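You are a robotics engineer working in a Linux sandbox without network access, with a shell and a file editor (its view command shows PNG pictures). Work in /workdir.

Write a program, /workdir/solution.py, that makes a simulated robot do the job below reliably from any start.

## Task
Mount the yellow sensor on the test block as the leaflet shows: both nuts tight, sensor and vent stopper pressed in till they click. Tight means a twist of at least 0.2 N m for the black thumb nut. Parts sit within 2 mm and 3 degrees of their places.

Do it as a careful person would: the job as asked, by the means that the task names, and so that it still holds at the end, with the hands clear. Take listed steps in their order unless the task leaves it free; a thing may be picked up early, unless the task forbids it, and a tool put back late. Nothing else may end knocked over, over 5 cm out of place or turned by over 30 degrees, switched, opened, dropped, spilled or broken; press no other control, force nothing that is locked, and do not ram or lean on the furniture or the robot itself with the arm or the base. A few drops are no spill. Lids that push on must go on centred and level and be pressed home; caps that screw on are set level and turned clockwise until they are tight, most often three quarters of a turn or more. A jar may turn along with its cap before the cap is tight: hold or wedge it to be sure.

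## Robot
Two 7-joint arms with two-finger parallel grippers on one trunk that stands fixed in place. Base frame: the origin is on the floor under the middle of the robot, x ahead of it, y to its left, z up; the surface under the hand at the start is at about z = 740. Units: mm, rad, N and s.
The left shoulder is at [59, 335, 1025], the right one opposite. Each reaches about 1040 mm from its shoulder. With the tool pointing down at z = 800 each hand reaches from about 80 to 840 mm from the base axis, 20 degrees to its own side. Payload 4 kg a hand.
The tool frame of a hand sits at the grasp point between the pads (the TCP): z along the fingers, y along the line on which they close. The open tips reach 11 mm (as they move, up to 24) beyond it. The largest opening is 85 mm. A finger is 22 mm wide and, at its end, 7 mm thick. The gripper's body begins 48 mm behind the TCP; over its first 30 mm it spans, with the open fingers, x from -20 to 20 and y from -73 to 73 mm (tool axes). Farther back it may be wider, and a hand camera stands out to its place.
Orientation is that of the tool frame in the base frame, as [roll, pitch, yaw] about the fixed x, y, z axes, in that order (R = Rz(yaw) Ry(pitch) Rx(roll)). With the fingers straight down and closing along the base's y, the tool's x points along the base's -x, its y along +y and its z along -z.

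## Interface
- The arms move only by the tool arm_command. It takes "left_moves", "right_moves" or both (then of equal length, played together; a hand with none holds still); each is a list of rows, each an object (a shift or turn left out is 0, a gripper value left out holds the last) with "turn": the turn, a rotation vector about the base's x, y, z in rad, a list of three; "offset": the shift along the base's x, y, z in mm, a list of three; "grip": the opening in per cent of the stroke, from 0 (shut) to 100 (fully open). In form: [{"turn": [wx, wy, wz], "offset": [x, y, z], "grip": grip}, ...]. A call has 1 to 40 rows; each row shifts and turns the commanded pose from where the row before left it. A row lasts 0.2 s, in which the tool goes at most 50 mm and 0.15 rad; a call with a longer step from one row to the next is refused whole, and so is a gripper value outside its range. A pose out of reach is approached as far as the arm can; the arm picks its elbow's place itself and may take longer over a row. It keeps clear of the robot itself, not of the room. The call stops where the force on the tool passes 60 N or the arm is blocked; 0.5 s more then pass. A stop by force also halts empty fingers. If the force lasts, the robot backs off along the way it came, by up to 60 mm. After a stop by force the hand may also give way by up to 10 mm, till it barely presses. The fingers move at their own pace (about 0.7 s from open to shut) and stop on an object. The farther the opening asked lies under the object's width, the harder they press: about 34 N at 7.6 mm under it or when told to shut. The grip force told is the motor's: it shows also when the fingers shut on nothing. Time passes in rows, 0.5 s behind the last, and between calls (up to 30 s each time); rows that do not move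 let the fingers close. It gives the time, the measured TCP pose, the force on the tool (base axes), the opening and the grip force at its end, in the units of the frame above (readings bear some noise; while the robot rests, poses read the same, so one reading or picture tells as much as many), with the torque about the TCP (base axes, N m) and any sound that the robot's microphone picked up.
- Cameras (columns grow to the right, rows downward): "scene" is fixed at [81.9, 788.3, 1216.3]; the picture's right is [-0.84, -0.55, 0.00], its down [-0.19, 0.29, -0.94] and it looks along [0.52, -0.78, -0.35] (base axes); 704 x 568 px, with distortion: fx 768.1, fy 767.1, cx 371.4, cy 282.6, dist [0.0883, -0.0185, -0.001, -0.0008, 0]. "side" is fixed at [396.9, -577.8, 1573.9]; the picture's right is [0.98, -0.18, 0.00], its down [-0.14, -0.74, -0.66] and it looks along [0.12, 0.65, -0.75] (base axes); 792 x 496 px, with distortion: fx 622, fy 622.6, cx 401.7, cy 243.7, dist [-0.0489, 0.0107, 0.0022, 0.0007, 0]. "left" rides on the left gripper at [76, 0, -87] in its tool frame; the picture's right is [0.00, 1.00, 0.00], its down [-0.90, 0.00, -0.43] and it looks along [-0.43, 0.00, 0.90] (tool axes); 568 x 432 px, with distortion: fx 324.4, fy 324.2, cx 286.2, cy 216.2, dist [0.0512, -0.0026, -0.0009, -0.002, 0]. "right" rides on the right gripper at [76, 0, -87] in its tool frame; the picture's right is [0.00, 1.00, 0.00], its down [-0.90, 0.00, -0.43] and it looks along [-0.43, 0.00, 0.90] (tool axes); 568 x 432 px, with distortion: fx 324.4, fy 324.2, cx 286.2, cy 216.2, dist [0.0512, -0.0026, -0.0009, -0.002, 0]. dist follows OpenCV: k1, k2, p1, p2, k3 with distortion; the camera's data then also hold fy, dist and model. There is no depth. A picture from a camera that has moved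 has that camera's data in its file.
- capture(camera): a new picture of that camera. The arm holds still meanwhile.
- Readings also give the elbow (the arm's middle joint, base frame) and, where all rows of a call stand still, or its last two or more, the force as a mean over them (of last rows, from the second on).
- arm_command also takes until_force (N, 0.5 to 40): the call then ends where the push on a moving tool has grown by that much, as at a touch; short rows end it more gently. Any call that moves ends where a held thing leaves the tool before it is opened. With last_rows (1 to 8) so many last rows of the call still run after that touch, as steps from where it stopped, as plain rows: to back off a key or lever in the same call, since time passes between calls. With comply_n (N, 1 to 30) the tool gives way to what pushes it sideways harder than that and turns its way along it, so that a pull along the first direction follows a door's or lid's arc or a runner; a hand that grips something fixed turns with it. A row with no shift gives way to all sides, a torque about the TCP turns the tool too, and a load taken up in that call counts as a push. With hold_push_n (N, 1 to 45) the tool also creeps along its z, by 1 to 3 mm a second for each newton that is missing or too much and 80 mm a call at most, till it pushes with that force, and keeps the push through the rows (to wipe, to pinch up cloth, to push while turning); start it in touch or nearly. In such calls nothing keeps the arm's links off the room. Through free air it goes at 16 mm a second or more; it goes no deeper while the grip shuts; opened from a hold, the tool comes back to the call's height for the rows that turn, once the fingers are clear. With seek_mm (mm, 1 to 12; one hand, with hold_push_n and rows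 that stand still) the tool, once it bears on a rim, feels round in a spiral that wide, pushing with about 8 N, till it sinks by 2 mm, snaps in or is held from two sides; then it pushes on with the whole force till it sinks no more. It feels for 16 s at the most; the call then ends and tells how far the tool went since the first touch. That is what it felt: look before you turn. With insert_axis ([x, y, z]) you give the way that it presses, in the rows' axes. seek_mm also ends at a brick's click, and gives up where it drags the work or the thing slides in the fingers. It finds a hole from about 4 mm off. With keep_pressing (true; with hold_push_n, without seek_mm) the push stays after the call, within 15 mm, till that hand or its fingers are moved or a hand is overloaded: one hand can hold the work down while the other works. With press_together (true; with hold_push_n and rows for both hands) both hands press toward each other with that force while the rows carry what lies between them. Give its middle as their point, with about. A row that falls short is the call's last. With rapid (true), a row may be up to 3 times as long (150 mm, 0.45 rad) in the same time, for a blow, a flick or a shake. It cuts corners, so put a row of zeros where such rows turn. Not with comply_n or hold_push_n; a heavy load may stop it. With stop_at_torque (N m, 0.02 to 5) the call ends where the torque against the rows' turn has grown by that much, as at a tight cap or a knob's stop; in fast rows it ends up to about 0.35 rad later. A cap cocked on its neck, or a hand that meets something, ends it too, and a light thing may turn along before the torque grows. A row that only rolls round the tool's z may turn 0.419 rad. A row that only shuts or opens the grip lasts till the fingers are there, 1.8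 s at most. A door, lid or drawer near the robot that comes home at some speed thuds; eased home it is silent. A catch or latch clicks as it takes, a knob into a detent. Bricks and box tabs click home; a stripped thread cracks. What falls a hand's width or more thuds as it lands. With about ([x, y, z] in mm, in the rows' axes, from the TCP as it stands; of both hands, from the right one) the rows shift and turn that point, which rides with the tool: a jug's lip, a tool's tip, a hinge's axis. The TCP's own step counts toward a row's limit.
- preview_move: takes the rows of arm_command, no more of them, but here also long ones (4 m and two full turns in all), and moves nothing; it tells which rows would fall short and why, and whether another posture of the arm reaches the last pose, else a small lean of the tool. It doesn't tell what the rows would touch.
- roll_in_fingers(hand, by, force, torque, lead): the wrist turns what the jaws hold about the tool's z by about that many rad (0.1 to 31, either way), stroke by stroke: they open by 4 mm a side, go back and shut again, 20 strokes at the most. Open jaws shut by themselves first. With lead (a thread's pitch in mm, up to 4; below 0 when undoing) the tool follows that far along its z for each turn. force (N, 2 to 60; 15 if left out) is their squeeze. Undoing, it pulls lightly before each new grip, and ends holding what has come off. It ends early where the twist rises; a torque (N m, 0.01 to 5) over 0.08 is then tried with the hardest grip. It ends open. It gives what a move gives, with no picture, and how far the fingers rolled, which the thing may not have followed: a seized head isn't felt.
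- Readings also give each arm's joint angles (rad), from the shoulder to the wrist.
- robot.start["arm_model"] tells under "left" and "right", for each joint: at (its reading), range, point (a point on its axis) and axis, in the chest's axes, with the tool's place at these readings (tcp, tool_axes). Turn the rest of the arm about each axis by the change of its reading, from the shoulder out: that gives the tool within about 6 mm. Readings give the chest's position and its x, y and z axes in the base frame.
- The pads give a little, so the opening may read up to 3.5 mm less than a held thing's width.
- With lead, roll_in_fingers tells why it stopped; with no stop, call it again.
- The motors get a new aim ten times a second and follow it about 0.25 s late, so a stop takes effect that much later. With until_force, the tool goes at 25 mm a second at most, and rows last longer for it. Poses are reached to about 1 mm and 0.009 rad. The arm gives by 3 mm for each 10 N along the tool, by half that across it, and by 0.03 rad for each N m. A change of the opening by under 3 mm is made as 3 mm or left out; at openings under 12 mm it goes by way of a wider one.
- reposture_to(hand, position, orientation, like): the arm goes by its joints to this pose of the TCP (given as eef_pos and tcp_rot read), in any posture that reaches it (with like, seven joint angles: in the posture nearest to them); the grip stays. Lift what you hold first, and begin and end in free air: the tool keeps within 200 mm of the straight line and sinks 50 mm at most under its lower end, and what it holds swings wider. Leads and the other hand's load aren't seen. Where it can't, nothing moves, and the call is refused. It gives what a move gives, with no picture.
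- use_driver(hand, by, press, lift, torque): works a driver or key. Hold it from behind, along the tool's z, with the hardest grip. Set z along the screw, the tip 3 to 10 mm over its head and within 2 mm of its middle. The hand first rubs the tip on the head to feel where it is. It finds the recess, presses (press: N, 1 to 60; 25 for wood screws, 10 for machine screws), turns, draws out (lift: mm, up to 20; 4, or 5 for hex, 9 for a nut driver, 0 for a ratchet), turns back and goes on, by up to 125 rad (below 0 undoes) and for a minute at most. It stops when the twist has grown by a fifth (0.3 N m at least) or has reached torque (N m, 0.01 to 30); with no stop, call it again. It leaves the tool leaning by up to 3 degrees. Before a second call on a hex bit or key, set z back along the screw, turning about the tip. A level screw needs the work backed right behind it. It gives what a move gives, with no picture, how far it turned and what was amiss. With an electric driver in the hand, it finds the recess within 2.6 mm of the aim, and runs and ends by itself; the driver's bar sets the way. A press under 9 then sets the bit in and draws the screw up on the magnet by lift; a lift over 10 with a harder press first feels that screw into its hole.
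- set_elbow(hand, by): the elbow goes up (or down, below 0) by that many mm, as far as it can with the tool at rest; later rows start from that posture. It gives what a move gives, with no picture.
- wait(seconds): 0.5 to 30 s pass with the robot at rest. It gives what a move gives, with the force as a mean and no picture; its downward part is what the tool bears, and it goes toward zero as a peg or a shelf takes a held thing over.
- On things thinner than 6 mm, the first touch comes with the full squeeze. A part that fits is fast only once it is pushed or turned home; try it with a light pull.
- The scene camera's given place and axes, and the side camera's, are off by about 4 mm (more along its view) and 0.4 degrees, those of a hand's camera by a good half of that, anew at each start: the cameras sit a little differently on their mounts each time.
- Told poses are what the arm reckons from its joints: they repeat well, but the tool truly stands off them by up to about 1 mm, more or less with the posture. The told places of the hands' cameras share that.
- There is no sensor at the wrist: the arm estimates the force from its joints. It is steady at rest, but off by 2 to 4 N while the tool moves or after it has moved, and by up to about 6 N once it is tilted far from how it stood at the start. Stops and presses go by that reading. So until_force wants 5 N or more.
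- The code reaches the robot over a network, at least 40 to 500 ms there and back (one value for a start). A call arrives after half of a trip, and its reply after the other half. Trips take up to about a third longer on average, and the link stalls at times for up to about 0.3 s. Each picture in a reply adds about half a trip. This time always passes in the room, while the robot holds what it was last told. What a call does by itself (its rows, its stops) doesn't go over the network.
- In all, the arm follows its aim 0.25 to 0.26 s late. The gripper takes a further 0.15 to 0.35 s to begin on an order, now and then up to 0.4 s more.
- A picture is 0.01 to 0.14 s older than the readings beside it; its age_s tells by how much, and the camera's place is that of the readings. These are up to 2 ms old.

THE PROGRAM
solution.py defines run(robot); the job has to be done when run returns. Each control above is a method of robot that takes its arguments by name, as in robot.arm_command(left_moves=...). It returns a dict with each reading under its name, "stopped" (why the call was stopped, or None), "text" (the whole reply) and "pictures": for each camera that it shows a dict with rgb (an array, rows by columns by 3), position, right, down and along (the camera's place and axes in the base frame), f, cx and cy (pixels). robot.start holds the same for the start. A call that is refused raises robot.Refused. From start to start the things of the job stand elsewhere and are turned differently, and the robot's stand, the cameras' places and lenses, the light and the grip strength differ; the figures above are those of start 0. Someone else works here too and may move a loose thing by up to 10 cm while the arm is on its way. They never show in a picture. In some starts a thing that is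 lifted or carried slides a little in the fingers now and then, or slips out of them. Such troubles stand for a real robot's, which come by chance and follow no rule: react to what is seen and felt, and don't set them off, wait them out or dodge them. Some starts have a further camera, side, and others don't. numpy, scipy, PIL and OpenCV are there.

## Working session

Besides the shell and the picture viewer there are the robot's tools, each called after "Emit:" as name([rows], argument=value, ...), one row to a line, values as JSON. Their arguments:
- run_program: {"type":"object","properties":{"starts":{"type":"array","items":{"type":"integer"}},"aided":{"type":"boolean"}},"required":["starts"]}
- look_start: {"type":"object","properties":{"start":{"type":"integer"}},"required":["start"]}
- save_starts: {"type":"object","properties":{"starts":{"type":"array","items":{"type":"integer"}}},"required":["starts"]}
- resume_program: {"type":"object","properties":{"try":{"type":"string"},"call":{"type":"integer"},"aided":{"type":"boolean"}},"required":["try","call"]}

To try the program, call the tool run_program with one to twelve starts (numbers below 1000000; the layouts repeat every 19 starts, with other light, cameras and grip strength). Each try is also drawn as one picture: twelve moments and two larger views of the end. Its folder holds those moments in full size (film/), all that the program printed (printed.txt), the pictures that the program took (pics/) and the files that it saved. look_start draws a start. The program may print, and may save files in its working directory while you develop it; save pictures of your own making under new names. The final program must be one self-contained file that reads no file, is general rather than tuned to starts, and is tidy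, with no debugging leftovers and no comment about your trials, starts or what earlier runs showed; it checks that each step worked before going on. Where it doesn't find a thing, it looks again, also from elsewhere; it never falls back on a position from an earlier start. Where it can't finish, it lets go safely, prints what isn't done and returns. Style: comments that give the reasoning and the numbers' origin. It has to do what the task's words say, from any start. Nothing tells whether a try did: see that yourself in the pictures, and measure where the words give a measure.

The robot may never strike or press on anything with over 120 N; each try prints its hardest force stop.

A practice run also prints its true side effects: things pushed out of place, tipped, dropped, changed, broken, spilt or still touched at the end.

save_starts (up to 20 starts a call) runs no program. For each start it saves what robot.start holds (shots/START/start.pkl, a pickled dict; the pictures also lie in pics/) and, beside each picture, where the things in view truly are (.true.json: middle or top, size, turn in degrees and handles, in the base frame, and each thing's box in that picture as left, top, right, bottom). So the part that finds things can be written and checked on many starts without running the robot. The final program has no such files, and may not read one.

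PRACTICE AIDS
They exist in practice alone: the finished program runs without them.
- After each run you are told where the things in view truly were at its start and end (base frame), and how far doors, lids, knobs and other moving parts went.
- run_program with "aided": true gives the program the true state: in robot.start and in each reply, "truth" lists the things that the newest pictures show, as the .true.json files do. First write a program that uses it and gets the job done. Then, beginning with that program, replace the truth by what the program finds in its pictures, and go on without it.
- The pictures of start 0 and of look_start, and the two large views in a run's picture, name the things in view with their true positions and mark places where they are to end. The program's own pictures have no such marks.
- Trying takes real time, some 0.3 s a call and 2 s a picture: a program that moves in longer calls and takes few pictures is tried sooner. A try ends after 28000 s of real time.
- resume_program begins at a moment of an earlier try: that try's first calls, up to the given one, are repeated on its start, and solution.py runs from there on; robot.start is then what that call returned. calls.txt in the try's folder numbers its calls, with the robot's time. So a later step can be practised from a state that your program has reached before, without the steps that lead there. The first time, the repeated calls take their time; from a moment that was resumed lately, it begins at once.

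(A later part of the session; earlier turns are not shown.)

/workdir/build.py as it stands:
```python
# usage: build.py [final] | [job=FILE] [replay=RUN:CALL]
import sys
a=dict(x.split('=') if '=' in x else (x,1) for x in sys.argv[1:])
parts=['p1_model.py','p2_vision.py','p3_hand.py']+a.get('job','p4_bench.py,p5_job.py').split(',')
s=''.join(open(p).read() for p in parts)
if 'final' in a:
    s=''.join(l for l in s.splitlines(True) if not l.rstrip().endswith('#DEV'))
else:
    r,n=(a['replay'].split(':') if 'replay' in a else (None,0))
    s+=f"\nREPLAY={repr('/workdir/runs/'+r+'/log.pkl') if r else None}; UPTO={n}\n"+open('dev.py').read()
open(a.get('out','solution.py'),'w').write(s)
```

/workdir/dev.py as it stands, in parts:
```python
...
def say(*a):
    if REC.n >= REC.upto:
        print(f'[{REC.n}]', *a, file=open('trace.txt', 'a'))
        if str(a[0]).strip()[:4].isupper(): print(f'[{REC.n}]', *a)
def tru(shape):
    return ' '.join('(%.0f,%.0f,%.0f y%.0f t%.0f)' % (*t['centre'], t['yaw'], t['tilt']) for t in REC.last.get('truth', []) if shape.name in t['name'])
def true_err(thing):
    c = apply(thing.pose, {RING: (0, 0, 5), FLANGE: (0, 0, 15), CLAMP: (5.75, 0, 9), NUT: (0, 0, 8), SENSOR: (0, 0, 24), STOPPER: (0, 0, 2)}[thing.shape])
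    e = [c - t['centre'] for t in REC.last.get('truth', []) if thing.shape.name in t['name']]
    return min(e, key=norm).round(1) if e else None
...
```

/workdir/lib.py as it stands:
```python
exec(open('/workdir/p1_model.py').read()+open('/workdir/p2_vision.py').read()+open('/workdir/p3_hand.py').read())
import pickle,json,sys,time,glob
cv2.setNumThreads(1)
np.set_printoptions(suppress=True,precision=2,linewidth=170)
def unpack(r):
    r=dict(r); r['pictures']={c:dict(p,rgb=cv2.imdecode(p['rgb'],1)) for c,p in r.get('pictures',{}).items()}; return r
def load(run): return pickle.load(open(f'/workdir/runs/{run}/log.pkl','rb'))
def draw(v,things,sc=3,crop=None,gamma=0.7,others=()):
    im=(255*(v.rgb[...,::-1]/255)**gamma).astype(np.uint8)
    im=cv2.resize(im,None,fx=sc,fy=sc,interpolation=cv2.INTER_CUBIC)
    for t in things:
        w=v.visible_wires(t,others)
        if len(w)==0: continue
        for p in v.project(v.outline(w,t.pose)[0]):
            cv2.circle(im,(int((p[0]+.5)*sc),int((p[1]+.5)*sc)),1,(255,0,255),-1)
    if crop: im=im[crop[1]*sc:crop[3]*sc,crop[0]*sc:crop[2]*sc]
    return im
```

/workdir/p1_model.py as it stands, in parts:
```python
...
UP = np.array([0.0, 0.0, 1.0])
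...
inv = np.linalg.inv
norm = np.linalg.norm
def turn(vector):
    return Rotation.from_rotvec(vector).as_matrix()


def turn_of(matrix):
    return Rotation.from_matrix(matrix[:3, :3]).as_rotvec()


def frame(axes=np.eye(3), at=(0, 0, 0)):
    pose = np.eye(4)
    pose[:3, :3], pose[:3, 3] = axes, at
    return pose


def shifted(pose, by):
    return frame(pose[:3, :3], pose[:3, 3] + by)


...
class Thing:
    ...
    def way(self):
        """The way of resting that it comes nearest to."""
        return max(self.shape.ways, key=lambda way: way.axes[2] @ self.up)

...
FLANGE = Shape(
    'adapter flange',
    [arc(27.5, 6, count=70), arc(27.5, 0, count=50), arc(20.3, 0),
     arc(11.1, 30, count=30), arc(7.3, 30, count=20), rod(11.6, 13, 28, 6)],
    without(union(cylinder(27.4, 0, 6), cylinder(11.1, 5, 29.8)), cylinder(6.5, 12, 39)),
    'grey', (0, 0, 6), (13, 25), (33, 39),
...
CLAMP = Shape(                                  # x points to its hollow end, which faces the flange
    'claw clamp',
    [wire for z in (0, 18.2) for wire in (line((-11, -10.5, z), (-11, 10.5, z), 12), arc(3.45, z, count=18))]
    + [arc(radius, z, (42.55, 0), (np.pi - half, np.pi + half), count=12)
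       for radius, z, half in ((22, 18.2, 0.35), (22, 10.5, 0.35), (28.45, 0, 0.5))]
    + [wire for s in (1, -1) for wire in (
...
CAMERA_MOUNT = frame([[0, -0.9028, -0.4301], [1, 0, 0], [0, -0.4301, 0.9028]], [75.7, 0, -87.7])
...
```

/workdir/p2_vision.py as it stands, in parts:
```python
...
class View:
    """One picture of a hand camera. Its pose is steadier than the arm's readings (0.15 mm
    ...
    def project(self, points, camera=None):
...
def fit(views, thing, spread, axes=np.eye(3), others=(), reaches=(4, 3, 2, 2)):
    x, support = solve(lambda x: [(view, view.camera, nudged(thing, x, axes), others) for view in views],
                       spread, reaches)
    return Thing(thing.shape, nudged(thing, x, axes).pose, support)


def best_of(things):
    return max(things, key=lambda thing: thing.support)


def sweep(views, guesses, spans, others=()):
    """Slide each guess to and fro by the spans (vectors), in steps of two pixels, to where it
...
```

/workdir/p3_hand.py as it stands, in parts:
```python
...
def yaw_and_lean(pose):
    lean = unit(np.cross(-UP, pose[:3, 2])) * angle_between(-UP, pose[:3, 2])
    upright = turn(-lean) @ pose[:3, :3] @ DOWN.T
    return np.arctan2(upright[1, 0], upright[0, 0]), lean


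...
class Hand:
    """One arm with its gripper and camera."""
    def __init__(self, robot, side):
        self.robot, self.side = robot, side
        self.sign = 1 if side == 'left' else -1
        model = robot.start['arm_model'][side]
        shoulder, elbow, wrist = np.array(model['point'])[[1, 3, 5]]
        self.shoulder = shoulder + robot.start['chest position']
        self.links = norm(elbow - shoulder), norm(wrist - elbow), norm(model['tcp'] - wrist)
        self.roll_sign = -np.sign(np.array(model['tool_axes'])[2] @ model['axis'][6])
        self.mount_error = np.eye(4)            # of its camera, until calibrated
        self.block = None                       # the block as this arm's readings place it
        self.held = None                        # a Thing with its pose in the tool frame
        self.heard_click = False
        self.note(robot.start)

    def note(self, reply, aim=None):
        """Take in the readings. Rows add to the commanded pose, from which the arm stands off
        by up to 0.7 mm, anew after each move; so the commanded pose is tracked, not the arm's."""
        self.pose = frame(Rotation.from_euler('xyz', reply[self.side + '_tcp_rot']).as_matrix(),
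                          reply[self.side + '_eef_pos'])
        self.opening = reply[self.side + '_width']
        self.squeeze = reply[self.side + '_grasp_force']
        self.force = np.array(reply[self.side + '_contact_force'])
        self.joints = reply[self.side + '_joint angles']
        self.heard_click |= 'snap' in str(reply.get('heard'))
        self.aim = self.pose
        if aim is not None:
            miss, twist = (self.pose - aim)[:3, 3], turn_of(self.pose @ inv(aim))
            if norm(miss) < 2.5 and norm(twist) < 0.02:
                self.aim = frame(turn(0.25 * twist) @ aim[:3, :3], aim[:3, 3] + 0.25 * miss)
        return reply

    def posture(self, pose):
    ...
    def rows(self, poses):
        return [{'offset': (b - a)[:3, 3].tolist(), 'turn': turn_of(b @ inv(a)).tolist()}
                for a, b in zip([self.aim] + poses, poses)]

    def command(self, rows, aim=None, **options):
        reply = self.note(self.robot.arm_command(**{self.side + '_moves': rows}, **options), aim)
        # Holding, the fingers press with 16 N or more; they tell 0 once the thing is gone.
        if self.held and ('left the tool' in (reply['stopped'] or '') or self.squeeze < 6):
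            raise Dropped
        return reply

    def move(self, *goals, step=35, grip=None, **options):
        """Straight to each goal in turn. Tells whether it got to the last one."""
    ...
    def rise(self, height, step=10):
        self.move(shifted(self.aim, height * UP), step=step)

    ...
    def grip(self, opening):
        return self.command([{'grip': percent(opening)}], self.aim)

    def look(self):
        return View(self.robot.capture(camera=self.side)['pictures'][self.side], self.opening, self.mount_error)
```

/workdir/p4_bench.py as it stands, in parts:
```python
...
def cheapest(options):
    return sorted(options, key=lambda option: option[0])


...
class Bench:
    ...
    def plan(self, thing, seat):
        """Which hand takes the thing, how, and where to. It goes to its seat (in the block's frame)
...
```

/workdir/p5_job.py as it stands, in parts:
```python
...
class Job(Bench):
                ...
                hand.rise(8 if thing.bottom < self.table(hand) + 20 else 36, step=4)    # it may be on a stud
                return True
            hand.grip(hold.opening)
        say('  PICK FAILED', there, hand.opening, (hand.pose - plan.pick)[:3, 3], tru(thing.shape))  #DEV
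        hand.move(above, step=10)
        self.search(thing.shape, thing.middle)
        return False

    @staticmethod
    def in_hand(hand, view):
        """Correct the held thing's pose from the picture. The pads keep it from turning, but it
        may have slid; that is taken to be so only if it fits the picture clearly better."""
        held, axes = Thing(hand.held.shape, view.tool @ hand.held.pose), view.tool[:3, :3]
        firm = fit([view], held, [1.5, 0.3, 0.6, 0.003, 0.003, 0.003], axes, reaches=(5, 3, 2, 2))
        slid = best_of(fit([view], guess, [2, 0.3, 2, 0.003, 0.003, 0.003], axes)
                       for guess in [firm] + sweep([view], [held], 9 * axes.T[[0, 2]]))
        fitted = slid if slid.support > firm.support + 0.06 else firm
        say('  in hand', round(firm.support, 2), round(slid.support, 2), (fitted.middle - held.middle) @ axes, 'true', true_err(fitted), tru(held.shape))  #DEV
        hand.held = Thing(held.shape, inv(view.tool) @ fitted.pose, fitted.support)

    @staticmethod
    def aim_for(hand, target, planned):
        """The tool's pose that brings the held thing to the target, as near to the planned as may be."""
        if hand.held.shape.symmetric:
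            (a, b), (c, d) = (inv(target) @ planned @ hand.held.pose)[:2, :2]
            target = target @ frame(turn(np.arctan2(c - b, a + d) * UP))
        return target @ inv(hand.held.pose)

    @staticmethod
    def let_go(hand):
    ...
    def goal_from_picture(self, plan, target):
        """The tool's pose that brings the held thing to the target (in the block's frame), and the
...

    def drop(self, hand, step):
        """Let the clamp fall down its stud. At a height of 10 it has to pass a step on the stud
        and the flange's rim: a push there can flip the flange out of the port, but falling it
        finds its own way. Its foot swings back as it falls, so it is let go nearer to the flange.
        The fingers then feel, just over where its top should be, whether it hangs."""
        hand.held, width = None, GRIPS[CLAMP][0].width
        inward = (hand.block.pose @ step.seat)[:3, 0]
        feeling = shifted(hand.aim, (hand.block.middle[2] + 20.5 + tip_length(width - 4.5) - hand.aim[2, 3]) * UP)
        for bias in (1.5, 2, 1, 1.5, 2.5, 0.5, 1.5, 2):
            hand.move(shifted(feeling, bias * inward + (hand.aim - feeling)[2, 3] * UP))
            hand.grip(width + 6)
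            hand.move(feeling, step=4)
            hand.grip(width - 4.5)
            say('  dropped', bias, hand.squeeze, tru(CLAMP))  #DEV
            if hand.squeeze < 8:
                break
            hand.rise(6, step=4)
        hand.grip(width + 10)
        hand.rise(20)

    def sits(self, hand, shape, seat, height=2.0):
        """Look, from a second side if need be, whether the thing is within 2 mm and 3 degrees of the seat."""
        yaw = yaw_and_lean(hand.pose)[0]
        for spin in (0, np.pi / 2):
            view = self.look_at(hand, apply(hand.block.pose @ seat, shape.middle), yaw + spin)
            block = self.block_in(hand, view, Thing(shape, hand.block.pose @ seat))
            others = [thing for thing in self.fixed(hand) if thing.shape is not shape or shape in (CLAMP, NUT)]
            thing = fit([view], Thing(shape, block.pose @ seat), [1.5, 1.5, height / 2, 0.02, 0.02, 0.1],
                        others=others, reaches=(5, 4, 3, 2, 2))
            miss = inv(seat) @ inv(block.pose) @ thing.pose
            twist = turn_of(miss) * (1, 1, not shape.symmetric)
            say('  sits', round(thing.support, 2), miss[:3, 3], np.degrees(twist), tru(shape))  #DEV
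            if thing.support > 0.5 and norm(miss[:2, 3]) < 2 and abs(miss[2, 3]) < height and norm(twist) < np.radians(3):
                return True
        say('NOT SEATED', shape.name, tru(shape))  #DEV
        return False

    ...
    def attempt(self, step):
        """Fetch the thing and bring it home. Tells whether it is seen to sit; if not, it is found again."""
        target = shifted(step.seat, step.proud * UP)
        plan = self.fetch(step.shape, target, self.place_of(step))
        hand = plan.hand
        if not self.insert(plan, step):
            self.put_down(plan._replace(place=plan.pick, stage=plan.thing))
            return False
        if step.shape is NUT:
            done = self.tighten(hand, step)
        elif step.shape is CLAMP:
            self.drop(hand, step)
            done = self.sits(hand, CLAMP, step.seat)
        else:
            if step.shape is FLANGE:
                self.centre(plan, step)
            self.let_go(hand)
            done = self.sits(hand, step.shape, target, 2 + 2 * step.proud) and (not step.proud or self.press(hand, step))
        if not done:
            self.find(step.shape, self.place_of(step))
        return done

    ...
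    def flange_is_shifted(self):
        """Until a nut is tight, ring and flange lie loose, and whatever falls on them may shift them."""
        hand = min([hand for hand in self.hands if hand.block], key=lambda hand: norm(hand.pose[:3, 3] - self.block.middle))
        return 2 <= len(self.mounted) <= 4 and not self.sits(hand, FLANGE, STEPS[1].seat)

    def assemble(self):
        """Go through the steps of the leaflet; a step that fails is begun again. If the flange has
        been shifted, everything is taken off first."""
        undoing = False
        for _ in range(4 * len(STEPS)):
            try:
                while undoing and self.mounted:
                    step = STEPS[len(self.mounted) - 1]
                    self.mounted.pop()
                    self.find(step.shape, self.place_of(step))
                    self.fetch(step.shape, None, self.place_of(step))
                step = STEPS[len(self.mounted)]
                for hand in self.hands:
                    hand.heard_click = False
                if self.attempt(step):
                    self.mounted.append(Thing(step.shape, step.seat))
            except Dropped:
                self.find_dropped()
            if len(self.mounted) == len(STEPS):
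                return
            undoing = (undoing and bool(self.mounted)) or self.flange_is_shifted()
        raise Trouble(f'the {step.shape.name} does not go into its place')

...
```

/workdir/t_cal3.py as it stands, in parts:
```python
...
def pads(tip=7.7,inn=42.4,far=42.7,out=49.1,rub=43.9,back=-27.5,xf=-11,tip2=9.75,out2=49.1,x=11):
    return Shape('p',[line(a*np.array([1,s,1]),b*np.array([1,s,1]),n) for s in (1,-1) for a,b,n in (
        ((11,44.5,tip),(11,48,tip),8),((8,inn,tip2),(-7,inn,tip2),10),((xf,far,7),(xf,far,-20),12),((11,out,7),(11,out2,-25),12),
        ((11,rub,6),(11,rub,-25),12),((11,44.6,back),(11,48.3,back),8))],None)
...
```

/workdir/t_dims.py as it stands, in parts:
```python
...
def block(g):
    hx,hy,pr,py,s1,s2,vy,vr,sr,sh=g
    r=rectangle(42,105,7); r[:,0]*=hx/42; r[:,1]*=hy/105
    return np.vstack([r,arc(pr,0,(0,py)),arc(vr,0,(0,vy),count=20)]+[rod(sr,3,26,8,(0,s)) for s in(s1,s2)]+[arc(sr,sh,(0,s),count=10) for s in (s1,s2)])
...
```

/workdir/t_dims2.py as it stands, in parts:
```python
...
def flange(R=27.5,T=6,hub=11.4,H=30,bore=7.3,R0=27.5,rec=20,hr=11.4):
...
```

```bash
cd /workdir; for s in 0 5 8 9 10 12; do echo == $s; grep -h "centre \|dropped\|sits" runs/027_start$s/trace.txt | sed 's/ \+/ /g' | awk '/dropped/{printf "d%s:%s ", $3, ($4>8?"hung":"ok"); next} /centre/{sub(/.*centre/,"c"); sub(/\] \[.*/,"]"); printf "%s ", $0; next} {sub(/\(.*/,""); print}' | head -5; done
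```

```text
== 0
[46] sits 0.81 [ 0.19 0.24 -0.8 ] [-0.15 -0.17 0. ] 
c [ 0.74 0.46 -0. ] c [ 0.86 -0.09 -0. ] c [ 0.93 -0.52 -0. ] c [ 0.66 0.02 -0. ] c [ 0.82 0.01 -0. ] c [ 0.62 0.06 -0. ] [78] sits 0.7 [ 1.22 0.26 -0.3 ] [-0.17 -0.25 0. ] 
[80] sits 0.71 [ 1.21 0.28 -0.29] [-0.16 -0.24 0. ] 
d1.5:ok [119] sits 0.91 [ 0.59 0.17 -0.89] [ 0.29 -0.05 0.91] 
[121] sits 0.68 [ 1.25 0.07 -0.12] [ 0.13 0.24 -0. ] 
== 5
[49] sits 0.8 [-0.27 -0.22 -0.24] [ 0.19 -0.02 -0. ] 
c [-0.77 0.04 -0. ] c [-0.62 -0.06 -0. ] c [-0.49 -0.07 -0. ] c [-0.16 0.24 -0. ] [85] sits 0.69 [-0.09 0.14 -0.01] [ 0.01 -0.14 -0. ] 
[87] sits 0.7 [-0.03 0.12 0.12] [ 0.07 -0.16 -0. ] 
d1.5:ok [105] sits 0.89 [ 0.68 0.1 -0.44] [-0.04 0.2 -0.45] 
[107] sits 0.76 [0.01 0.1 0.14] [ 0.24 0.09 -0. ] 
== 8
[46] sits 0.79 [ 0.17 0.04 -0.87] [ 0.2 -0.71 -0. ] 
c [ 0. 0.75 -0. ] c [-0.11 0.79 -0. ] c [ 0.04 0.9 -0. ] c [ 0.61 0.14 -0. ] c [ 0.56 0.68 -0. ] c [ 0.17 0.77 -0. ] [78] sits 0.63 [ 0.56 0.26 -0.37] [-0.2 -0.3 -0. ] 
[80] sits 0.61 [ 0.45 0.35 -0.44] [-0.02 -0.2 -0. ] 
d1.5:ok [99] sits 0.97 [-0.4 -0.17 -0.21] [ 0.04 -0.35 1.84] 
[101] sits 0.81 [ 0.72 0.72 -0.27] [ 0.17 0.12 -0. ] 
== 9
[50] sits 0.85 [ 0.46 -0.13 0.45] [ 0.26 0.43 -0. ] 
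c [ 1.11 0.28 -0. ] c [ 0.97 0.22 -0. ] c [ 0.59 -0. -0. ] c [ 1. -0.57 -0. ] c [ 0.99 -0.27 -0. ] c [ 1.21 -0.2 -0. ] [94] sits 0.68 [ 0.86 -0.38 0.06] [ 0.15 0.7 -0. ] 
[96] sits 0.68 [ 0.87 -0.4 -0.02] [ 0.07 0.55 -0. ] 
d1.5:ok [114] sits 0.92 [-0.15 -0.36 -0.45] [0.28 0.21 1.52] 
[116] sits 0.7 [ 0.83 -0.14 0.22] [ 0.12 0.25 -0. ] 
== 10
[50] sits 0.85 [ 0.16 -0.24 0.55] [0.27 0.24 0. ] 
c [ 0. -0.37 0. ] [66] sits 0.73 [-0.08 -0.41 0.02] [ 0.12 0.45 -0. ] 
[68] sits 0.73 [-0.05 -0.42 -0.01] [ 0.11 0.36 -0. ] 
d1.5:ok [86] sits 0.97 [-0.17 -0.11 -0.53] [-0.05 -0.08 3.07] 
[88] sits 0.93 [-0.01 -0.16 -0.34] [0.38 0.07 3.49] 
== 12
[46] sits 0.77 [ 0.39 -0.45 0.19] [0.51 0.16 0. ] 
c [ 0.57 -0.88 -0. ] c [ 0.74 -0.93 -0. ] c [ 0.51 -0.61 -0. ] c [ 0.68 -0.9 -0. ] c [ 0.76 -0.9 -0. ] c [ 1.24 -0.28 0. ] [78] sits 0.72 [ 0.49 -1.12 0.11] [-0. -0.17 0. ] 
[80] sits 0.73 [ 0.43 -1.06 0.02] [ 0.14 -0.12 0. ] 
d1.5:ok [98] sits 0.97 [-0.15 -0.24 -0.24] [-0.09 -0.13 0.38] 
[100] sits 0.8 [ 0.54 -0.45 -0.27] [0.09 0.02 0. ] 
```

```bash
cd /workdir; cat > /tmp/v.py <<'EOF'
exec(open('/workdir/lib.py').read())
L=load('027_start12')
print([t for t in L[169][2]['truth'] if 'clamp' in t['name']][1])
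ims=[]
for n in (167,169,172,174):
    if L[n][0]!='capture': print(n,L[n][0]); continue
    r=unpack(L[n][2]); c,p=next(iter(r['pictures'].items())); v=View(p,85,np.eye(4))
    seat=frame(turn(np.pi/2*UP),(580,38,784))
    g=sweep([v],[Thing(CLAMP,seat)],4*np.eye(3))[0]
    t=fit([v],g,[2,2,2,.1,.1,.1],reaches=(4,3,2,2,2)); m=inv(seat)@t.pose
    print(n,c,round(t.support,2),m[:3,3],np.degrees(turn_of(m)))
    q=v.project(np.array([580.,50,790])).astype(int)
    ims.append(draw(v,[t],sc=4,crop=(max(q[0]-90,0),max(q[1]-70,0),max(q[0]-90,0)+180,max(q[1]-70,0)+140)))
cv2.imwrite('v/a.png',np.vstack([np.hstack(ims[:2]),np.hstack(ims[-2:])]))
EOF
python3 /tmp/v.py; grep centre runs/027_start12/trace.txt runs/027_start9/trace.txt | cut -c24-120
```

```text
{'name': 'claw clamp', 'centre': [580.0, 44.0, 793.0], 'size': [34.0, 30.0, 18.0], 'yaw': -90.0, 'tilt': 4, 'foot_top_z': [782.0, 803.0]}
167 right 0.8 [-3.83  1.49 -4.83] [-0.08 -4.35  0.22]
169 right 0.76 [-1.32 -3.37 -4.88] [ 0.63 -3.51  0.22]
172 left 0.91 [ 2.45 -0.65 -3.52] [-0.01 -4.18 -0.1 ]
174 left 0.83 [-1.34 -0.27 -3.31] [-0.24 -4.42  0.1 ]
txt:[57]   centre [ 0.57 -0.88 -0.  ] [-0.57  0.74 -0.28]
txt:[60]   centre [ 0.74 -0.93 -0.  ] [-0.57  0.7  -0.39]
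txt:[63]   centre [ 0.51 -0.61 -0.  ] [-0.3   0.52 -0.38]
txt:[66]   centre [ 0.68 -0.9  -0.  ] [-0.84  0.71 -0.22]
txt:[69]   centre [ 0.76 -0.9  -0.  ] [-0.57  0.7  -0.1 ]
txt:[72]   centre [ 1.24 -0.28  0.  ] [-0.45  0.85 -0.23]
xt:[73]   centre [ 1.11  0.28 -0.  ] [-0.75  0.13  0.3 ]
xt:[76]   centre [ 0.97  0.22 -0.  ] [-0.53  0.31  0.19]
xt:[79]   centre [ 0.59 -0.   -0.  ] [-0.63  0.31  0.19]
xt:[82]   centre [ 1.   -0.57 -0.  ] [-1.05  0.02  0.27]
xt:[85]   centre [ 0.99 -0.27 -0.  ] [-0.55  0.17  0.39]
xt:[88]   centre [ 1.21 -0.2  -0.  ] [-0.55  0.35  0.15]
```

View /workdir/v/a.png

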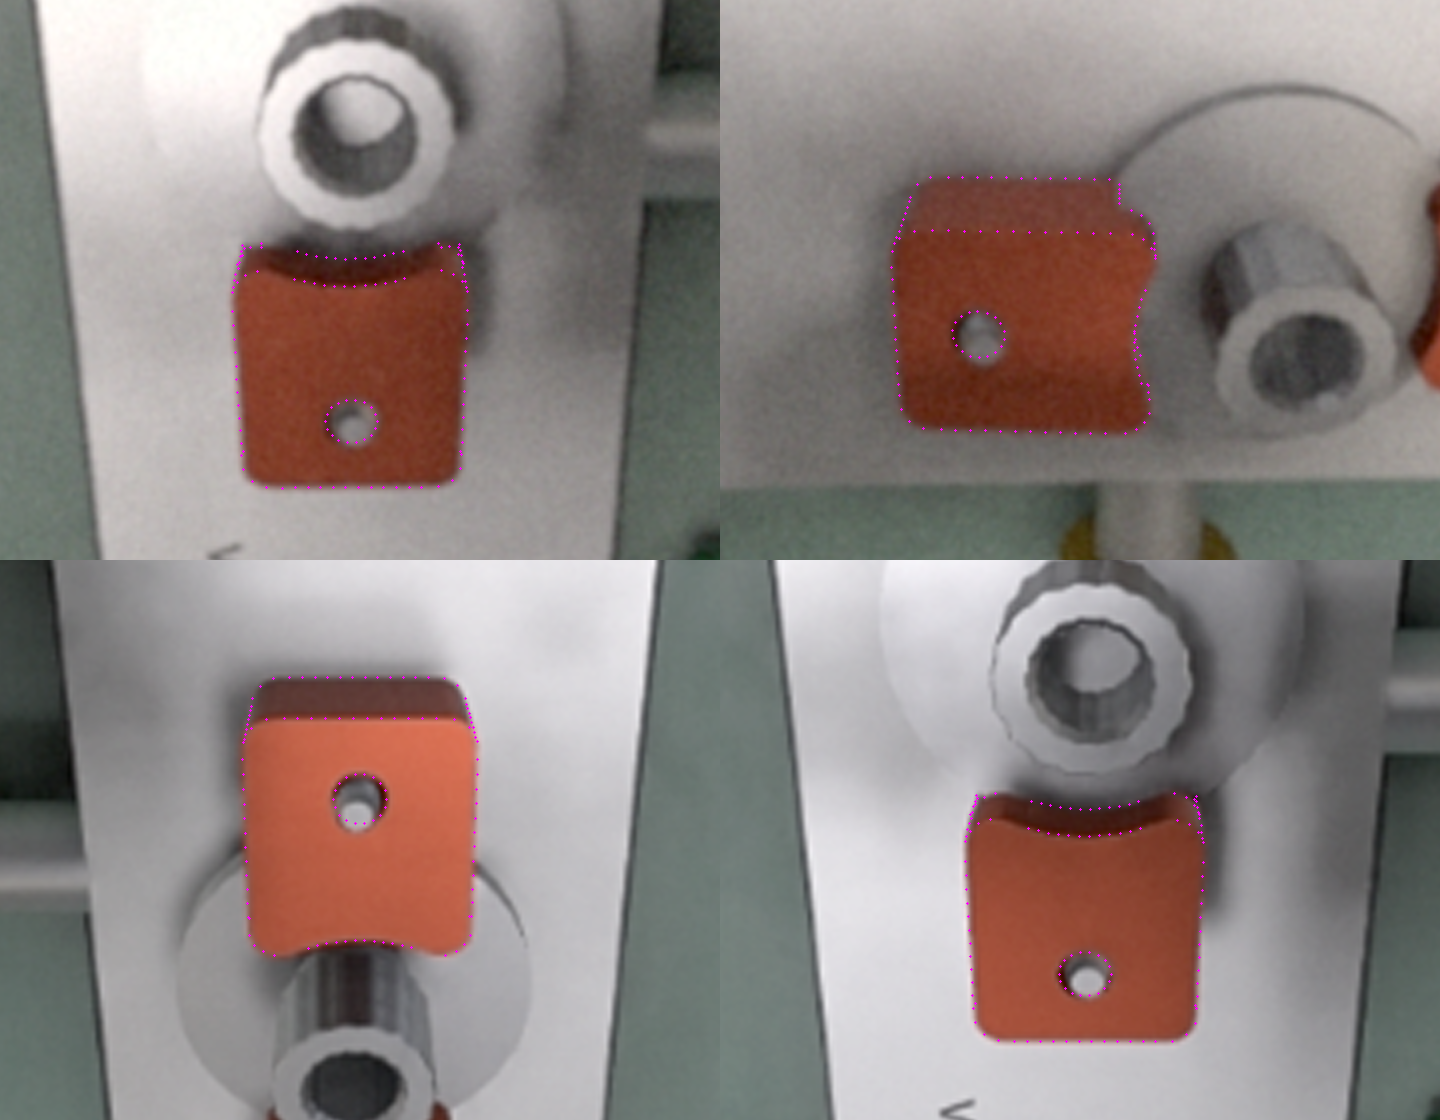

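```bash
cd /workdir; cat > /tmp/v.py <<'EOF'
exec(open('/workdir/lib.py').read())
for run in ('027_start12','027_start9'):
  L=load(run); last={}; print(run)
  for n,(name,k,r) in enumerate(L[:125]):
    for s in ('left','right'):
        if s+'_eef_pos' in r: last[s]=(np.array(r[s+'_eef_pos']),r[s+'_tcp_rot'])
    if name=='capture' and n>30:
        c,p=next(iter(r['pictures'].items()))
        axes=np.array([p['right'],p['down'],p['along']]).T
        tool=frame(turn(turn_of(axes)),p['position'])@inv(CAMERA_MOUNT)
        R=Rotation.from_euler('xyz',last[c][1]).as_matrix()
        print(n,c[0],tool[:3,3].round(),round(yaw_and_lean(tool)[0],1),last[c][0]-tool[:3,3],(turn_of(R@tool[:3,:3].T)*1e3).round(1))
EOF
python3 /tmp/v.py
```

```text
027_start12
32 l [606. 140. 903.] -0.8 [-0.35  1.32 -1.08] [1.5 1.6 0.3]
34 l [690. 370. 824.] -0.8 [-0.54  1.04 -0.88] [-4.6  3.2 -2. ]
40 l [581.  78. 809.] -1.8 [-0.32  0.66 -0.52] [ 0.9 -1.5 -3.5]
46 l [581.  81. 854.] -1.8 [-0.46  1.04  0.08] [ 0.2 -0.1 -1.5]
48 l [519. 356. 822.] -1.8 [-0.41  0.91  0.86] [-2.   0.8 -0.4]
54 l [581.  79. 830.] -2.9 [-0.28  0.5  -0.34] [-0.1 -0.6 -0.8]
57 l [581.  79. 815.] -2.9 [-0.57  0.74 -0.28] [ 0.3  0.4 -3. ]
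60 l [581.  79. 815.] -2.9 [-0.57  0.7  -0.39] [ 0.6  0.3 -1.5]
63 l [581.  79. 815.] -2.9 [-0.3   0.52 -0.38] [ 1.   0.6 -1.3]
66 l [581.  79. 815.] -2.9 [-0.84  0.71 -0.22] [ 0.7 -0.1 -1.4]
69 l [581.  79. 815.] -2.9 [-0.57  0.7  -0.1 ] [ 0.7  0.3 -1.3]
72 l [582.  80. 815.] -2.9 [-0.45  0.85 -0.23] [ 0.3  0.1 -1.2]
78 l [583.  80. 860.] -2.9 [-0.41  0.94  0.06] [ 0.3 -1.1 -1.4]
80 l [583.  80. 860.] -2.9 [-0.41  0.95 -0.04] [ 0.3 -1.1 -1.4]
82 l [431.  23. 828.] -2.0 [-0.53  0.76 -0.58] [ 1.5 -2.5  1.5]
88 l [582. 119. 844.] 1.6 [-1.17  0.96 -0.65] [ 0.6 -0.6 -0. ]
98 l [581. 114. 862.] 1.6 [-0.33  0.72 -0.11] [ 0.5 -1.1 -0.7]
100 l [581.  78. 859.] 1.6 [0.05 0.66 0.44] [ 1.8 -1.2 -0.4]
103 r [ 788. -201.  825.] -2.8 [0.21 0.24 0.39] [-2.   1.1 -4.2]
109 r [ 533. -244.  792.] -1.0 [0.11 0.6  0.73] [ 2.9 -1.7 -0.9]
115 r [ 532. -240.  827.] -2.6 [0.03 0.58 0.24] [ 0.5  0.2 -3.3]
121 r [579.  40. 843.] -1.6 [0.15 0.96 0.23] [ 0.6 -0.5 -0.1]
027_start9
32 l [606.  91. 903.] -0.8 [-0.24 -0.11 -0.4 ] [ 1.5 -0.9 -0.8]
38 r [433.   7. 821.] -0.3 [-0.66  0.45  0.41] [ 1.4 -0.6 -0.5]
44 r [581.  30. 807.] -0.5 [-0.59  0.3   0.28] [ 1.8 -0.8 -0. ]
50 r [579.  31. 853.] -0.5 [-0.4   0.01  0.41] [ 1.1 -0.8 -0.4]
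52 r [737. -26. 821.] -2.4 [-0.52  0.08  0.15] [ 0.7 -0.7 -1. ]
58 r [ 529. -285.  802.] -1.8 [-0.49 -0.02  0.23] [0.8 0.2 0.4]
64 r [ 530. -279.  822.] -1.3 [-0.64 -0.02 -0.04] [ 1.5 -0.9  0.2]
70 r [582.  31. 831.] -0.8 [-0.4   0.15  0.38] [ 1.9 -1.1 -0.4]
73 r [581.  31. 815.] -0.8 [-0.75  0.13  0.3 ] [ 1.6 -0.7 -1.1]
76 r [581.  31. 815.] -0.8 [-0.53  0.31  0.19] [ 0.2 -0.9 -1.6]
79 r [581.  31. 815.] -0.8 [-0.63  0.31  0.19] [ 0.1 -0.9 -1.5]
82 r [581.  30. 815.] -0.8 [-1.05  0.02  0.27] [ 0.1 -0.5 -1.3]
85 r [581.  31. 815.] -0.8 [-0.55  0.17  0.39] [ 0.   0.6 -0.4]
88 r [581.  31. 815.] -0.8 [-0.55  0.35  0.15] [ 0.8 -0.8 -0.4]
94 r [580.  32. 859.] -0.8 [-0.67 -0.1   0.1 ] [ 0.7 -1.3 -1.3]
96 r [580.  32. 859.] -0.8 [-0.66  0.01  0.1 ] [ 0.8 -1.4 -1.4]
98 r [ 598. -148.  827.] 3.1 [-0.68  0.88  0.57] [ 1.8 -1.8  0.6]
104 r [581.  70. 842.] -1.6 [-0.61 -0.03  0.24] [ 0.8 -0.  -0.2]
114 r [581.  69. 862.] -1.6 [-0.86  0.13  0.  ] [ 1.6 -0.9 -0.9]
116 r [581.  32. 860.] -1.6 [-0.95  0.06  0.24] [ 2.7 -1.  -0.8]
118 r [ 483. -152.  828.] -2.1 [-0.62 -0.09  0.16] [ 2.5 -2.2 -1.3]
124 r [581.  -9. 844.] -1.6 [-0.56  0.4   0.21] [ 1.2 -0.8  0.3]
```

```bash
cd /workdir
python3 - <<'EOF'
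s=open('p3_hand.py').read()
s=s.replace('''        self.block = None                       # the block as this arm's readings place it
''','''        self.bias = np.zeros(3)                 # of its readings against the poses of its pictures
        self.block = None                       # the block as this arm's pictures place it
''')
s=s.replace('''                          reply[self.side + '_eef_pos'])''','''                          reply[self.side + '_eef_pos'] - self.bias)''')
s=s.replace('''                self.aim = self.pose
                return False
        return norm((self.pose - goals[-1])[:3, 3]) < 3 and norm(turn_of(self.pose @ inv(goals[-1]))) < 0.03
''','''                self.aim = self.pose
                return False
        if 2.5 < norm((self.pose - goals[-1])[:3, 3]) < 10:     # after a long way it may need to settle
            self.command([{}])
            self.command(self.rows([goals[-1]]), goals[-1], **options)
        return norm((self.pose - goals[-1])[:3, 3]) < 3 and norm(turn_of(self.pose @ inv(goals[-1]))) < 0.03
''')
s=s.replace('''        return View(self.robot.capture(camera=self.side)['pictures'][self.side], self.opening, self.mount_error)
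''','''        """A new picture. The readings stand off its pose by up to 1 mm, much the same from one
        picture to the next; that is taken off them from now on."""
        view = View(self.robot.capture(camera=self.side)['pictures'][self.side], self.opening, self.mount_error)
        change = 0.7 * np.clip((self.pose - view.tool)[:3, 3], -1.5, 1.5)
        self.bias, self.pose, self.aim = self.bias + change, shifted(self.pose, -change), shifted(self.aim, -change)
        return view
''')
open('p3_hand.py','w').write(s)
s=open('p5_job.py').read()
a=s.index('    @staticmethod\n    def in_hand'); b=s.index('    @staticmethod\n    def aim_for')
s=s[:a]+'''    @staticmethod
    def in_hand(hand, view):
        """Correct the held thing's pose from the picture. It may have slid between the pads, or
        even tipped; each is taken to be so only if it fits the picture clearly better."""
        held, axes = Thing(hand.held.shape, view.tool @ hand.held.pose), view.tool[:3, :3]
        firm = fit([view], held, [1.5, 0.3, 0.6, 0.003, 0.003, 0.003], axes, reaches=(5, 3, 2, 2))
        guesses = [firm] + sweep([view], [held], 9 * axes.T[[0, 2]])
        slid, tipped = (best_of(fit([view], guess, [2, 0.3, 2, 0.003, pitch, 0.003], axes) for guess in guesses)
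                        for pitch in (0.003, 0.1))
        fitted = cheapest([(margin - thing.support, thing) for margin, thing in ((0, firm), (0.06, slid), (0.12, tipped))])[0][1]
        say('  in hand', *np.round([firm.support, slid.support, tipped.support], 2), (fitted.middle - held.middle) @ axes, np.degrees(turn_of(inv(held.pose) @ tipped.pose)).round(1), 'true', true_err(fitted), tru(held.shape))  #DEV
        hand.held = Thing(held.shape, inv(view.tool) @ fitted.pose, fitted.support)

'''+s[b:]
a=s.index('    def drop(self'); b=s.index('    def sits(self')
s=s[:a]+'''    def drop(self, plan, step):
        """Let the clamp fall down its stud. At a height of 10 it has to pass a step on the stud
        and the flange's rim: a push there can flip the flange out of the port, but falling it
        finds its own way. Its foot swings back as it falls, so it is let go a little nearer to the
        flange. The fingers feel whether it hangs, and at last they set it square."""
        hand, width = plan.hand, plan.hold.width
        seat = hand.block.pose @ step.seat
        seated = seat @ inv(plan.hold.pose)
        for bias in (0.7, 0.3, 1.2, 0, 0.7, 1.5, -0.3, 0.7):
            goal, _ = self.goal_from_picture(plan, shifted(step.seat, step.proud * UP))
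            hand.move(shifted(goal, bias * seat[:3, 0]), step=4)
            hand.held = None
            hand.grip(width + 6)
            hand.move(shifted(seated, 17 * UP), step=4)         # the tips are 2.5 over a seated clamp
            hand.grip(width - 4.5)
            say('  dropped', bias, hand.squeeze, tru(CLAMP))  #DEV
            if hand.squeeze < 8:
                hand.grip(width + 8)
                if hand.move(seated, step=4, until_force=8):
                    hand.grip(width - 4.5)
                break
            hand.held = Thing(CLAMP, inv(hand.pose) @ shifted(seat, 9.5 * UP))
            hand.rise(6, step=4)
        hand.held = None
        hand.grip(width + 10)
        hand.rise(35)

'''+s[b:]
s=s.replace("            self.drop(hand, step)\n","            self.drop(plan, step)\n")
s=s.replace('''            undoing = (undoing and bool(self.mounted)) or self.flange_is_shifted()''','''            undoing = (undoing and bool(self.mounted)) or (step.shape is not FLANGE and self.flange_is_shifted())''')
open('p5_job.py','w').write(s)
EOF
grep -n "step.proud\b" p5_job.py | head -20; python3 build.py; python3 -c "import solution"
```

```text
138:        hand, target = plan.hand, shifted(step.seat, step.proud * UP)
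179:            goal, _ = self.goal_from_picture(plan, shifted(step.seat, step.proud * UP))
258:        target = shifted(step.seat, step.proud * UP)
273:            done = self.sits(hand, step.shape, target, 2 + 2 * step.proud) and (not step.proud or self.press(hand, step))
```

Emit:
run_program(starts=[1,12,13,14,15,16], aided=true)

```text
start 1: the program ran to its end; ended at 897 s after 260 calls; force stops 0; side effects: none; picture: runs/028_start1/film.png
truly, at the start (base frame, mm): centring ring middle [598.0, 299.0, 745.0], turned 165.0 degrees; adapter flange middle [521.0, 110.0, 755.0], turned 71.0 degrees; claw clamp middle [790.0, -56.0, 749.0], turned 123.0 degrees; claw clamp middle [536.0, -226.0, 749.0], turned -44.0 degrees; black thumb nut middle [544.0, 19.0, 748.0], turned 21.0 degrees; black thumb nut middle [704.0, -222.0, 748.0], turned -175.0 degrees; yellow sensor middle [684.0, 323.0, 756.0], turned 61.0 degrees; vent stopper middle [674.0, 360.0, 749.0], turned 86.0 degrees; red scrap tray middle [660.0, 560.0, 754.0], turned -90.0 degrees
truly, at the end (base frame, mm): centring ring middle [630.0, 80.0, 776.0], turned 150.0 degrees; adapter flange middle [629.0, 80.0, 793.0], turned 74.0 degrees; claw clamp middle [630.0, 117.0, 783.0], turned 90.0 degrees; claw clamp middle [630.0, 44.0, 783.0], turned -90.0 degrees; black thumb nut middle [630.0, 122.0, 800.0], turned -4.0 degrees; black thumb nut middle [630.0, 38.0, 800.0], turned 172.0 degrees; yellow sensor middle [629.0, 80.0, 832.0], turned -31.0 degrees; vent stopper middle [630.0, -12.0, 776.0], turned -54.0 degrees; silver end plate middle [480.0, -610.0, 755.0], turned -90.0 degrees; black middle plate middle [480.0, -730.0, 745.0], turned -90.0 degrees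; red scrap tray middle [660.0, 560.0, 754.0], turned -90.0 degrees; thin stator middle [580.0, -730.0, 749.0], turned -90.0 degrees
[215]   PICK FAILED True 25.9 [ 0.35  0.58 -0.66] (577,367,749 y83 t91)
cpu 54 calls 260

start 12: the program ran to its end; ended at 955 s after 237 calls; force stops 0; side effects: none; picture: runs/028_start12/film.png
truly, at the start (base frame, mm): centring ring middle [690.0, 370.0, 745.0], turned -87.0 degrees; adapter flange middle [518.0, 356.0, 755.0], turned -83.0 degrees; claw clamp middle [429.0, 22.0, 749.0], turned -112.0 degrees; claw clamp middle [807.0, -198.0, 749.0], turned 107.0 degrees; black thumb nut middle [593.0, -109.0, 748.0], turned -7.0 degrees; black thumb nut middle [468.0, -61.0, 748.0], turned -85.0 degrees; yellow sensor middle [421.0, 229.0, 756.0], turned 167.0 degrees; vent stopper middle [658.0, -31.0, 749.0], turned -95.0 degrees; silver end plate middle [430.0, -610.0, 755.0], turned -90.0 degrees; black middle plate middle [430.0, -730.0, 745.0], turned -90.0 degrees; thin stator middle [530.0, -730.0, 749.0], turned -90.0 degrees; thick stator middle [630.0, -730.0, 753.0], turned -90.0 degrees; red scrap tray middle [610.0, 560.0, 754.0], turned -90.0 degrees
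truly, at the end (base frame, mm): centring ring middle [581.0, 80.0, 776.0], turned -117.0 degrees; adapter flange middle [581.0, 80.0, 793.0], turned -113.0 degrees; claw clamp middle [580.0, 116.0, 783.0], turned 90.0 degrees; claw clamp middle [580.0, 44.0, 783.0], turned -92.0 degrees; black thumb nut middle [580.0, 122.0, 800.0], turned -29.0 degrees; black thumb nut middle [580.0, 38.0, 800.0], turned -109.0 degrees; yellow sensor middle [581.0, 80.0, 832.0], turned -151.0 degrees; vent stopper middle [580.0, -12.0, 776.0], turned -147.0 degrees; silver end plate middle [430.0, -610.0, 755.0], turned -90.0 degrees; red scrap tray middle [610.0, 560.0, 754.0], turned -90.0 degrees; black middle plate middle [430.0, -730.0, 745.0], turned -90.0 degrees; thin stator middle [530.0, -730.0, 749.0], turned -90.0 degrees; thick stator middle [630.0, -730.0, 753.0], turned -90.0 degrees
cpu 67 calls 237

start 13: the program ran to its end; ended at 889 s after 249 calls; force stops 0; side effects: none; picture: runs/028_start13/film.png
truly, at the start (base frame, mm): centring ring middle [485.0, -38.0, 745.0], turned -113.0 degrees; adapter flange middle [592.0, 153.0, 755.0], turned -120.0 degrees; claw clamp middle [683.0, -302.0, 749.0], turned -113.0 degrees; claw clamp middle [784.0, -278.0, 749.0], turned 86.0 degrees; black thumb nut middle [712.0, -143.0, 748.0], turned -58.0 degrees; black thumb nut middle [564.0, -246.0, 748.0], turned 179.0 degrees; yellow sensor middle [663.0, 251.0, 756.0], turned -74.0 degrees; vent stopper middle [717.0, 1.0, 749.0], turned 62.0 degrees; sensor stand middle [770.0, 90.0, 751.0], turned -90.0 degrees
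truly, at the end (base frame, mm): centring ring middle [630.0, -20.0, 776.0], turned -114.0 degrees; adapter flange middle [631.0, -20.0, 793.0], turned -135.0 degrees; claw clamp middle [629.0, 17.0, 783.0], turned 90.0 degrees; claw clamp middle [630.0, -56.0, 783.0], turned -90.0 degrees; black thumb nut middle [630.0, 22.0, 800.0], turned -64.0 degrees; black thumb nut middle [630.0, -62.0, 800.0], turned -161.0 degrees; yellow sensor middle [631.0, -20.0, 832.0], turned 75.0 degrees; vent stopper middle [630.0, -112.0, 776.0], turned -126.0 degrees; silver end plate middle [480.0, -710.0, 755.0], turned -90.0 degrees; red scrap tray middle [660.0, 460.0, 754.0], turned -90.0 degrees
cpu 47 calls 249

start 14: the program ran to its end; ended at 775 s after 215 calls; force stops 0; side effects: none; picture: runs/028_start14/film.png
truly, at the start (base frame, mm): centring ring middle [453.0, 97.0, 745.0], turned 58.0 degrees; adapter flange middle [562.0, 121.0, 755.0], turned 115.0 degrees; claw clamp middle [696.0, -91.0, 749.0], turned -168.0 degrees; claw clamp middle [699.0, -272.0, 749.0], turned 121.0 degrees; black thumb nut middle [598.0, -332.0, 748.0], turned 177.0 degrees; black thumb nut middle [473.0, -156.0, 748.0], turned 112.0 degrees; yellow sensor middle [660.0, 241.0, 756.0], turned 103.0 degrees; vent stopper middle [713.0, 145.0, 749.0], turned 142.0 degrees; sensor stand middle [720.0, 40.0, 751.0], turned -90.0 degrees; red scrap tray middle [610.0, 410.0, 754.0], turned -90.0 degrees
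truly, at the end (base frame, mm): centring ring middle [580.0, -70.0, 776.0], turned 44.0 degrees; adapter flange middle [581.0, -70.0, 793.0], turned 101.0 degrees; claw clamp middle [580.0, -34.0, 783.0], turned 90.0 degrees; claw clamp middle [580.0, -106.0, 783.0], turned -90.0 degrees; black thumb nut middle [580.0, -112.0, 800.0], turned 125.0 degrees; black thumb nut middle [580.0, -28.0, 800.0], turned 77.0 degrees; yellow sensor middle [581.0, -70.0, 832.0], turned -87.0 degrees; vent stopper middle [580.0, -162.0, 776.0], turned -165.0 degrees; red scrap tray middle [610.0, 410.0, 754.0], turned -90.0 degrees; silver end plate middle [430.0, -760.0, 755.0], turned -90.0 degrees; new filter element middle [600.0, 770.0, 768.0], turned -90.0 degrees
cpu 41 calls 215

start 15: the program ran to its end; ended at 852 s after 239 calls; force stops 0; side effects: none; picture: runs/028_start15/film.png
truly, at the start (base frame, mm): centring ring middle [647.0, 285.0, 745.0], turned -179.0 degrees; adapter flange middle [444.0, 201.0, 755.0], turned -32.0 degrees; claw clamp middle [665.0, -251.0, 749.0], turned -63.0 degrees; claw clamp middle [538.0, -171.0, 749.0], turned 142.0 degrees; black thumb nut middle [484.0, 26.0, 748.0], turned -23.0 degrees; black thumb nut middle [675.0, -62.0, 748.0], turned 67.0 degrees; yellow sensor middle [507.0, 373.0, 756.0], turned -66.0 degrees; vent stopper middle [447.0, 95.0, 749.0], turned -153.0 degrees
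truly, at the end (base frame, mm): centring ring middle [580.0, 80.0, 776.0], turned 172.0 degrees; adapter flange middle [580.0, 79.0, 793.0], turned -65.0 degrees; claw clamp middle [580.0, 44.0, 783.0], turned -90.0 degrees; claw clamp middle [580.0, 117.0, 783.0], turned 90.0 degrees; black thumb nut middle [580.0, 38.0, 800.0], turned -76.0 degrees; black thumb nut middle [580.0, 122.0, 800.0], turned 46.0 degrees; yellow sensor middle [580.0, 79.0, 832.0], turned 75.0 degrees; vent stopper middle [580.0, -12.0, 776.0], turned -135.0 degrees; silver end plate middle [430.0, -610.0, 755.0], turned -90.0 degrees; red scrap tray middle [610.0, 560.0, 754.0], turned -90.0 degrees; black middle plate middle [430.0, -730.0, 745.0], turned -90.0 degrees; thin stator middle [530.0, -730.0, 749.0], turned -90.0 degrees; thick stator middle [630.0, -730.0, 753.0], turned -90.0 degrees
[76]   PICK FAILED True 38.0 [ 0.   -0.04 -0.66] (665,-251,749 y-63 t0) (469,-209,749 y146 t0)
cpu 63 calls 239

start 16: the program ran to its end; ended at 855 s after 235 calls; force stops 0; side effects: none; picture: runs/028_start16/film.png
truly, at the start (base frame, mm): centring ring middle [688.0, 396.0, 745.0], turned -123.0 degrees; adapter flange middle [687.0, 70.0, 755.0], turned 89.0 degrees; claw clamp middle [672.0, -293.0, 749.0], turned -73.0 degrees; claw clamp middle [468.0, -232.0, 749.0], turned 26.0 degrees; black thumb nut middle [657.0, -214.0, 748.0], turned -21.0 degrees; black thumb nut middle [678.0, -113.0, 748.0], turned 174.0 degrees; yellow sensor middle [376.0, 277.0, 756.0], turned -17.0 degrees; vent stopper middle [518.0, 174.0, 749.0], turned -113.0 degrees
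truly, at the end (base frame, mm): centring ring middle [580.0, 79.0, 776.0], turned -154.0 degrees; adapter flange middle [580.0, 79.0, 793.0], turned 89.0 degrees; claw clamp middle [580.0, 43.0, 783.0], turned -89.0 degrees; claw clamp middle [580.0, 116.0, 783.0], turned 90.0 degrees; black thumb nut middle [580.0, 38.0, 800.0], turned -41.0 degrees; black thumb nut middle [580.0, 122.0, 800.0], turned 153.0 degrees; yellow sensor middle [580.0, 79.0, 832.0], turned 77.0 degrees; vent stopper middle [580.0, -12.0, 776.0], turned -107.0 degrees; silver end plate middle [430.0, -610.0, 755.0], turned -90.0 degrees; red scrap tray middle [610.0, 560.0, 754.0], turned -90.0 degrees; black middle plate middle [430.0, -730.0, 745.0], turned -90.0 degrees; thin stator middle [530.0, -730.0, 749.0], turned -90.0 degrees; thick stator middle [630.0, -730.0, 753.0], turned -90.0 degrees
[94]   PICK FAILED True 38.1 [-0.27 -1.08 -0.72] (584,-251,749 y-67 t0) (580,116,783 y90 t0)
cpu 77 calls 235
```

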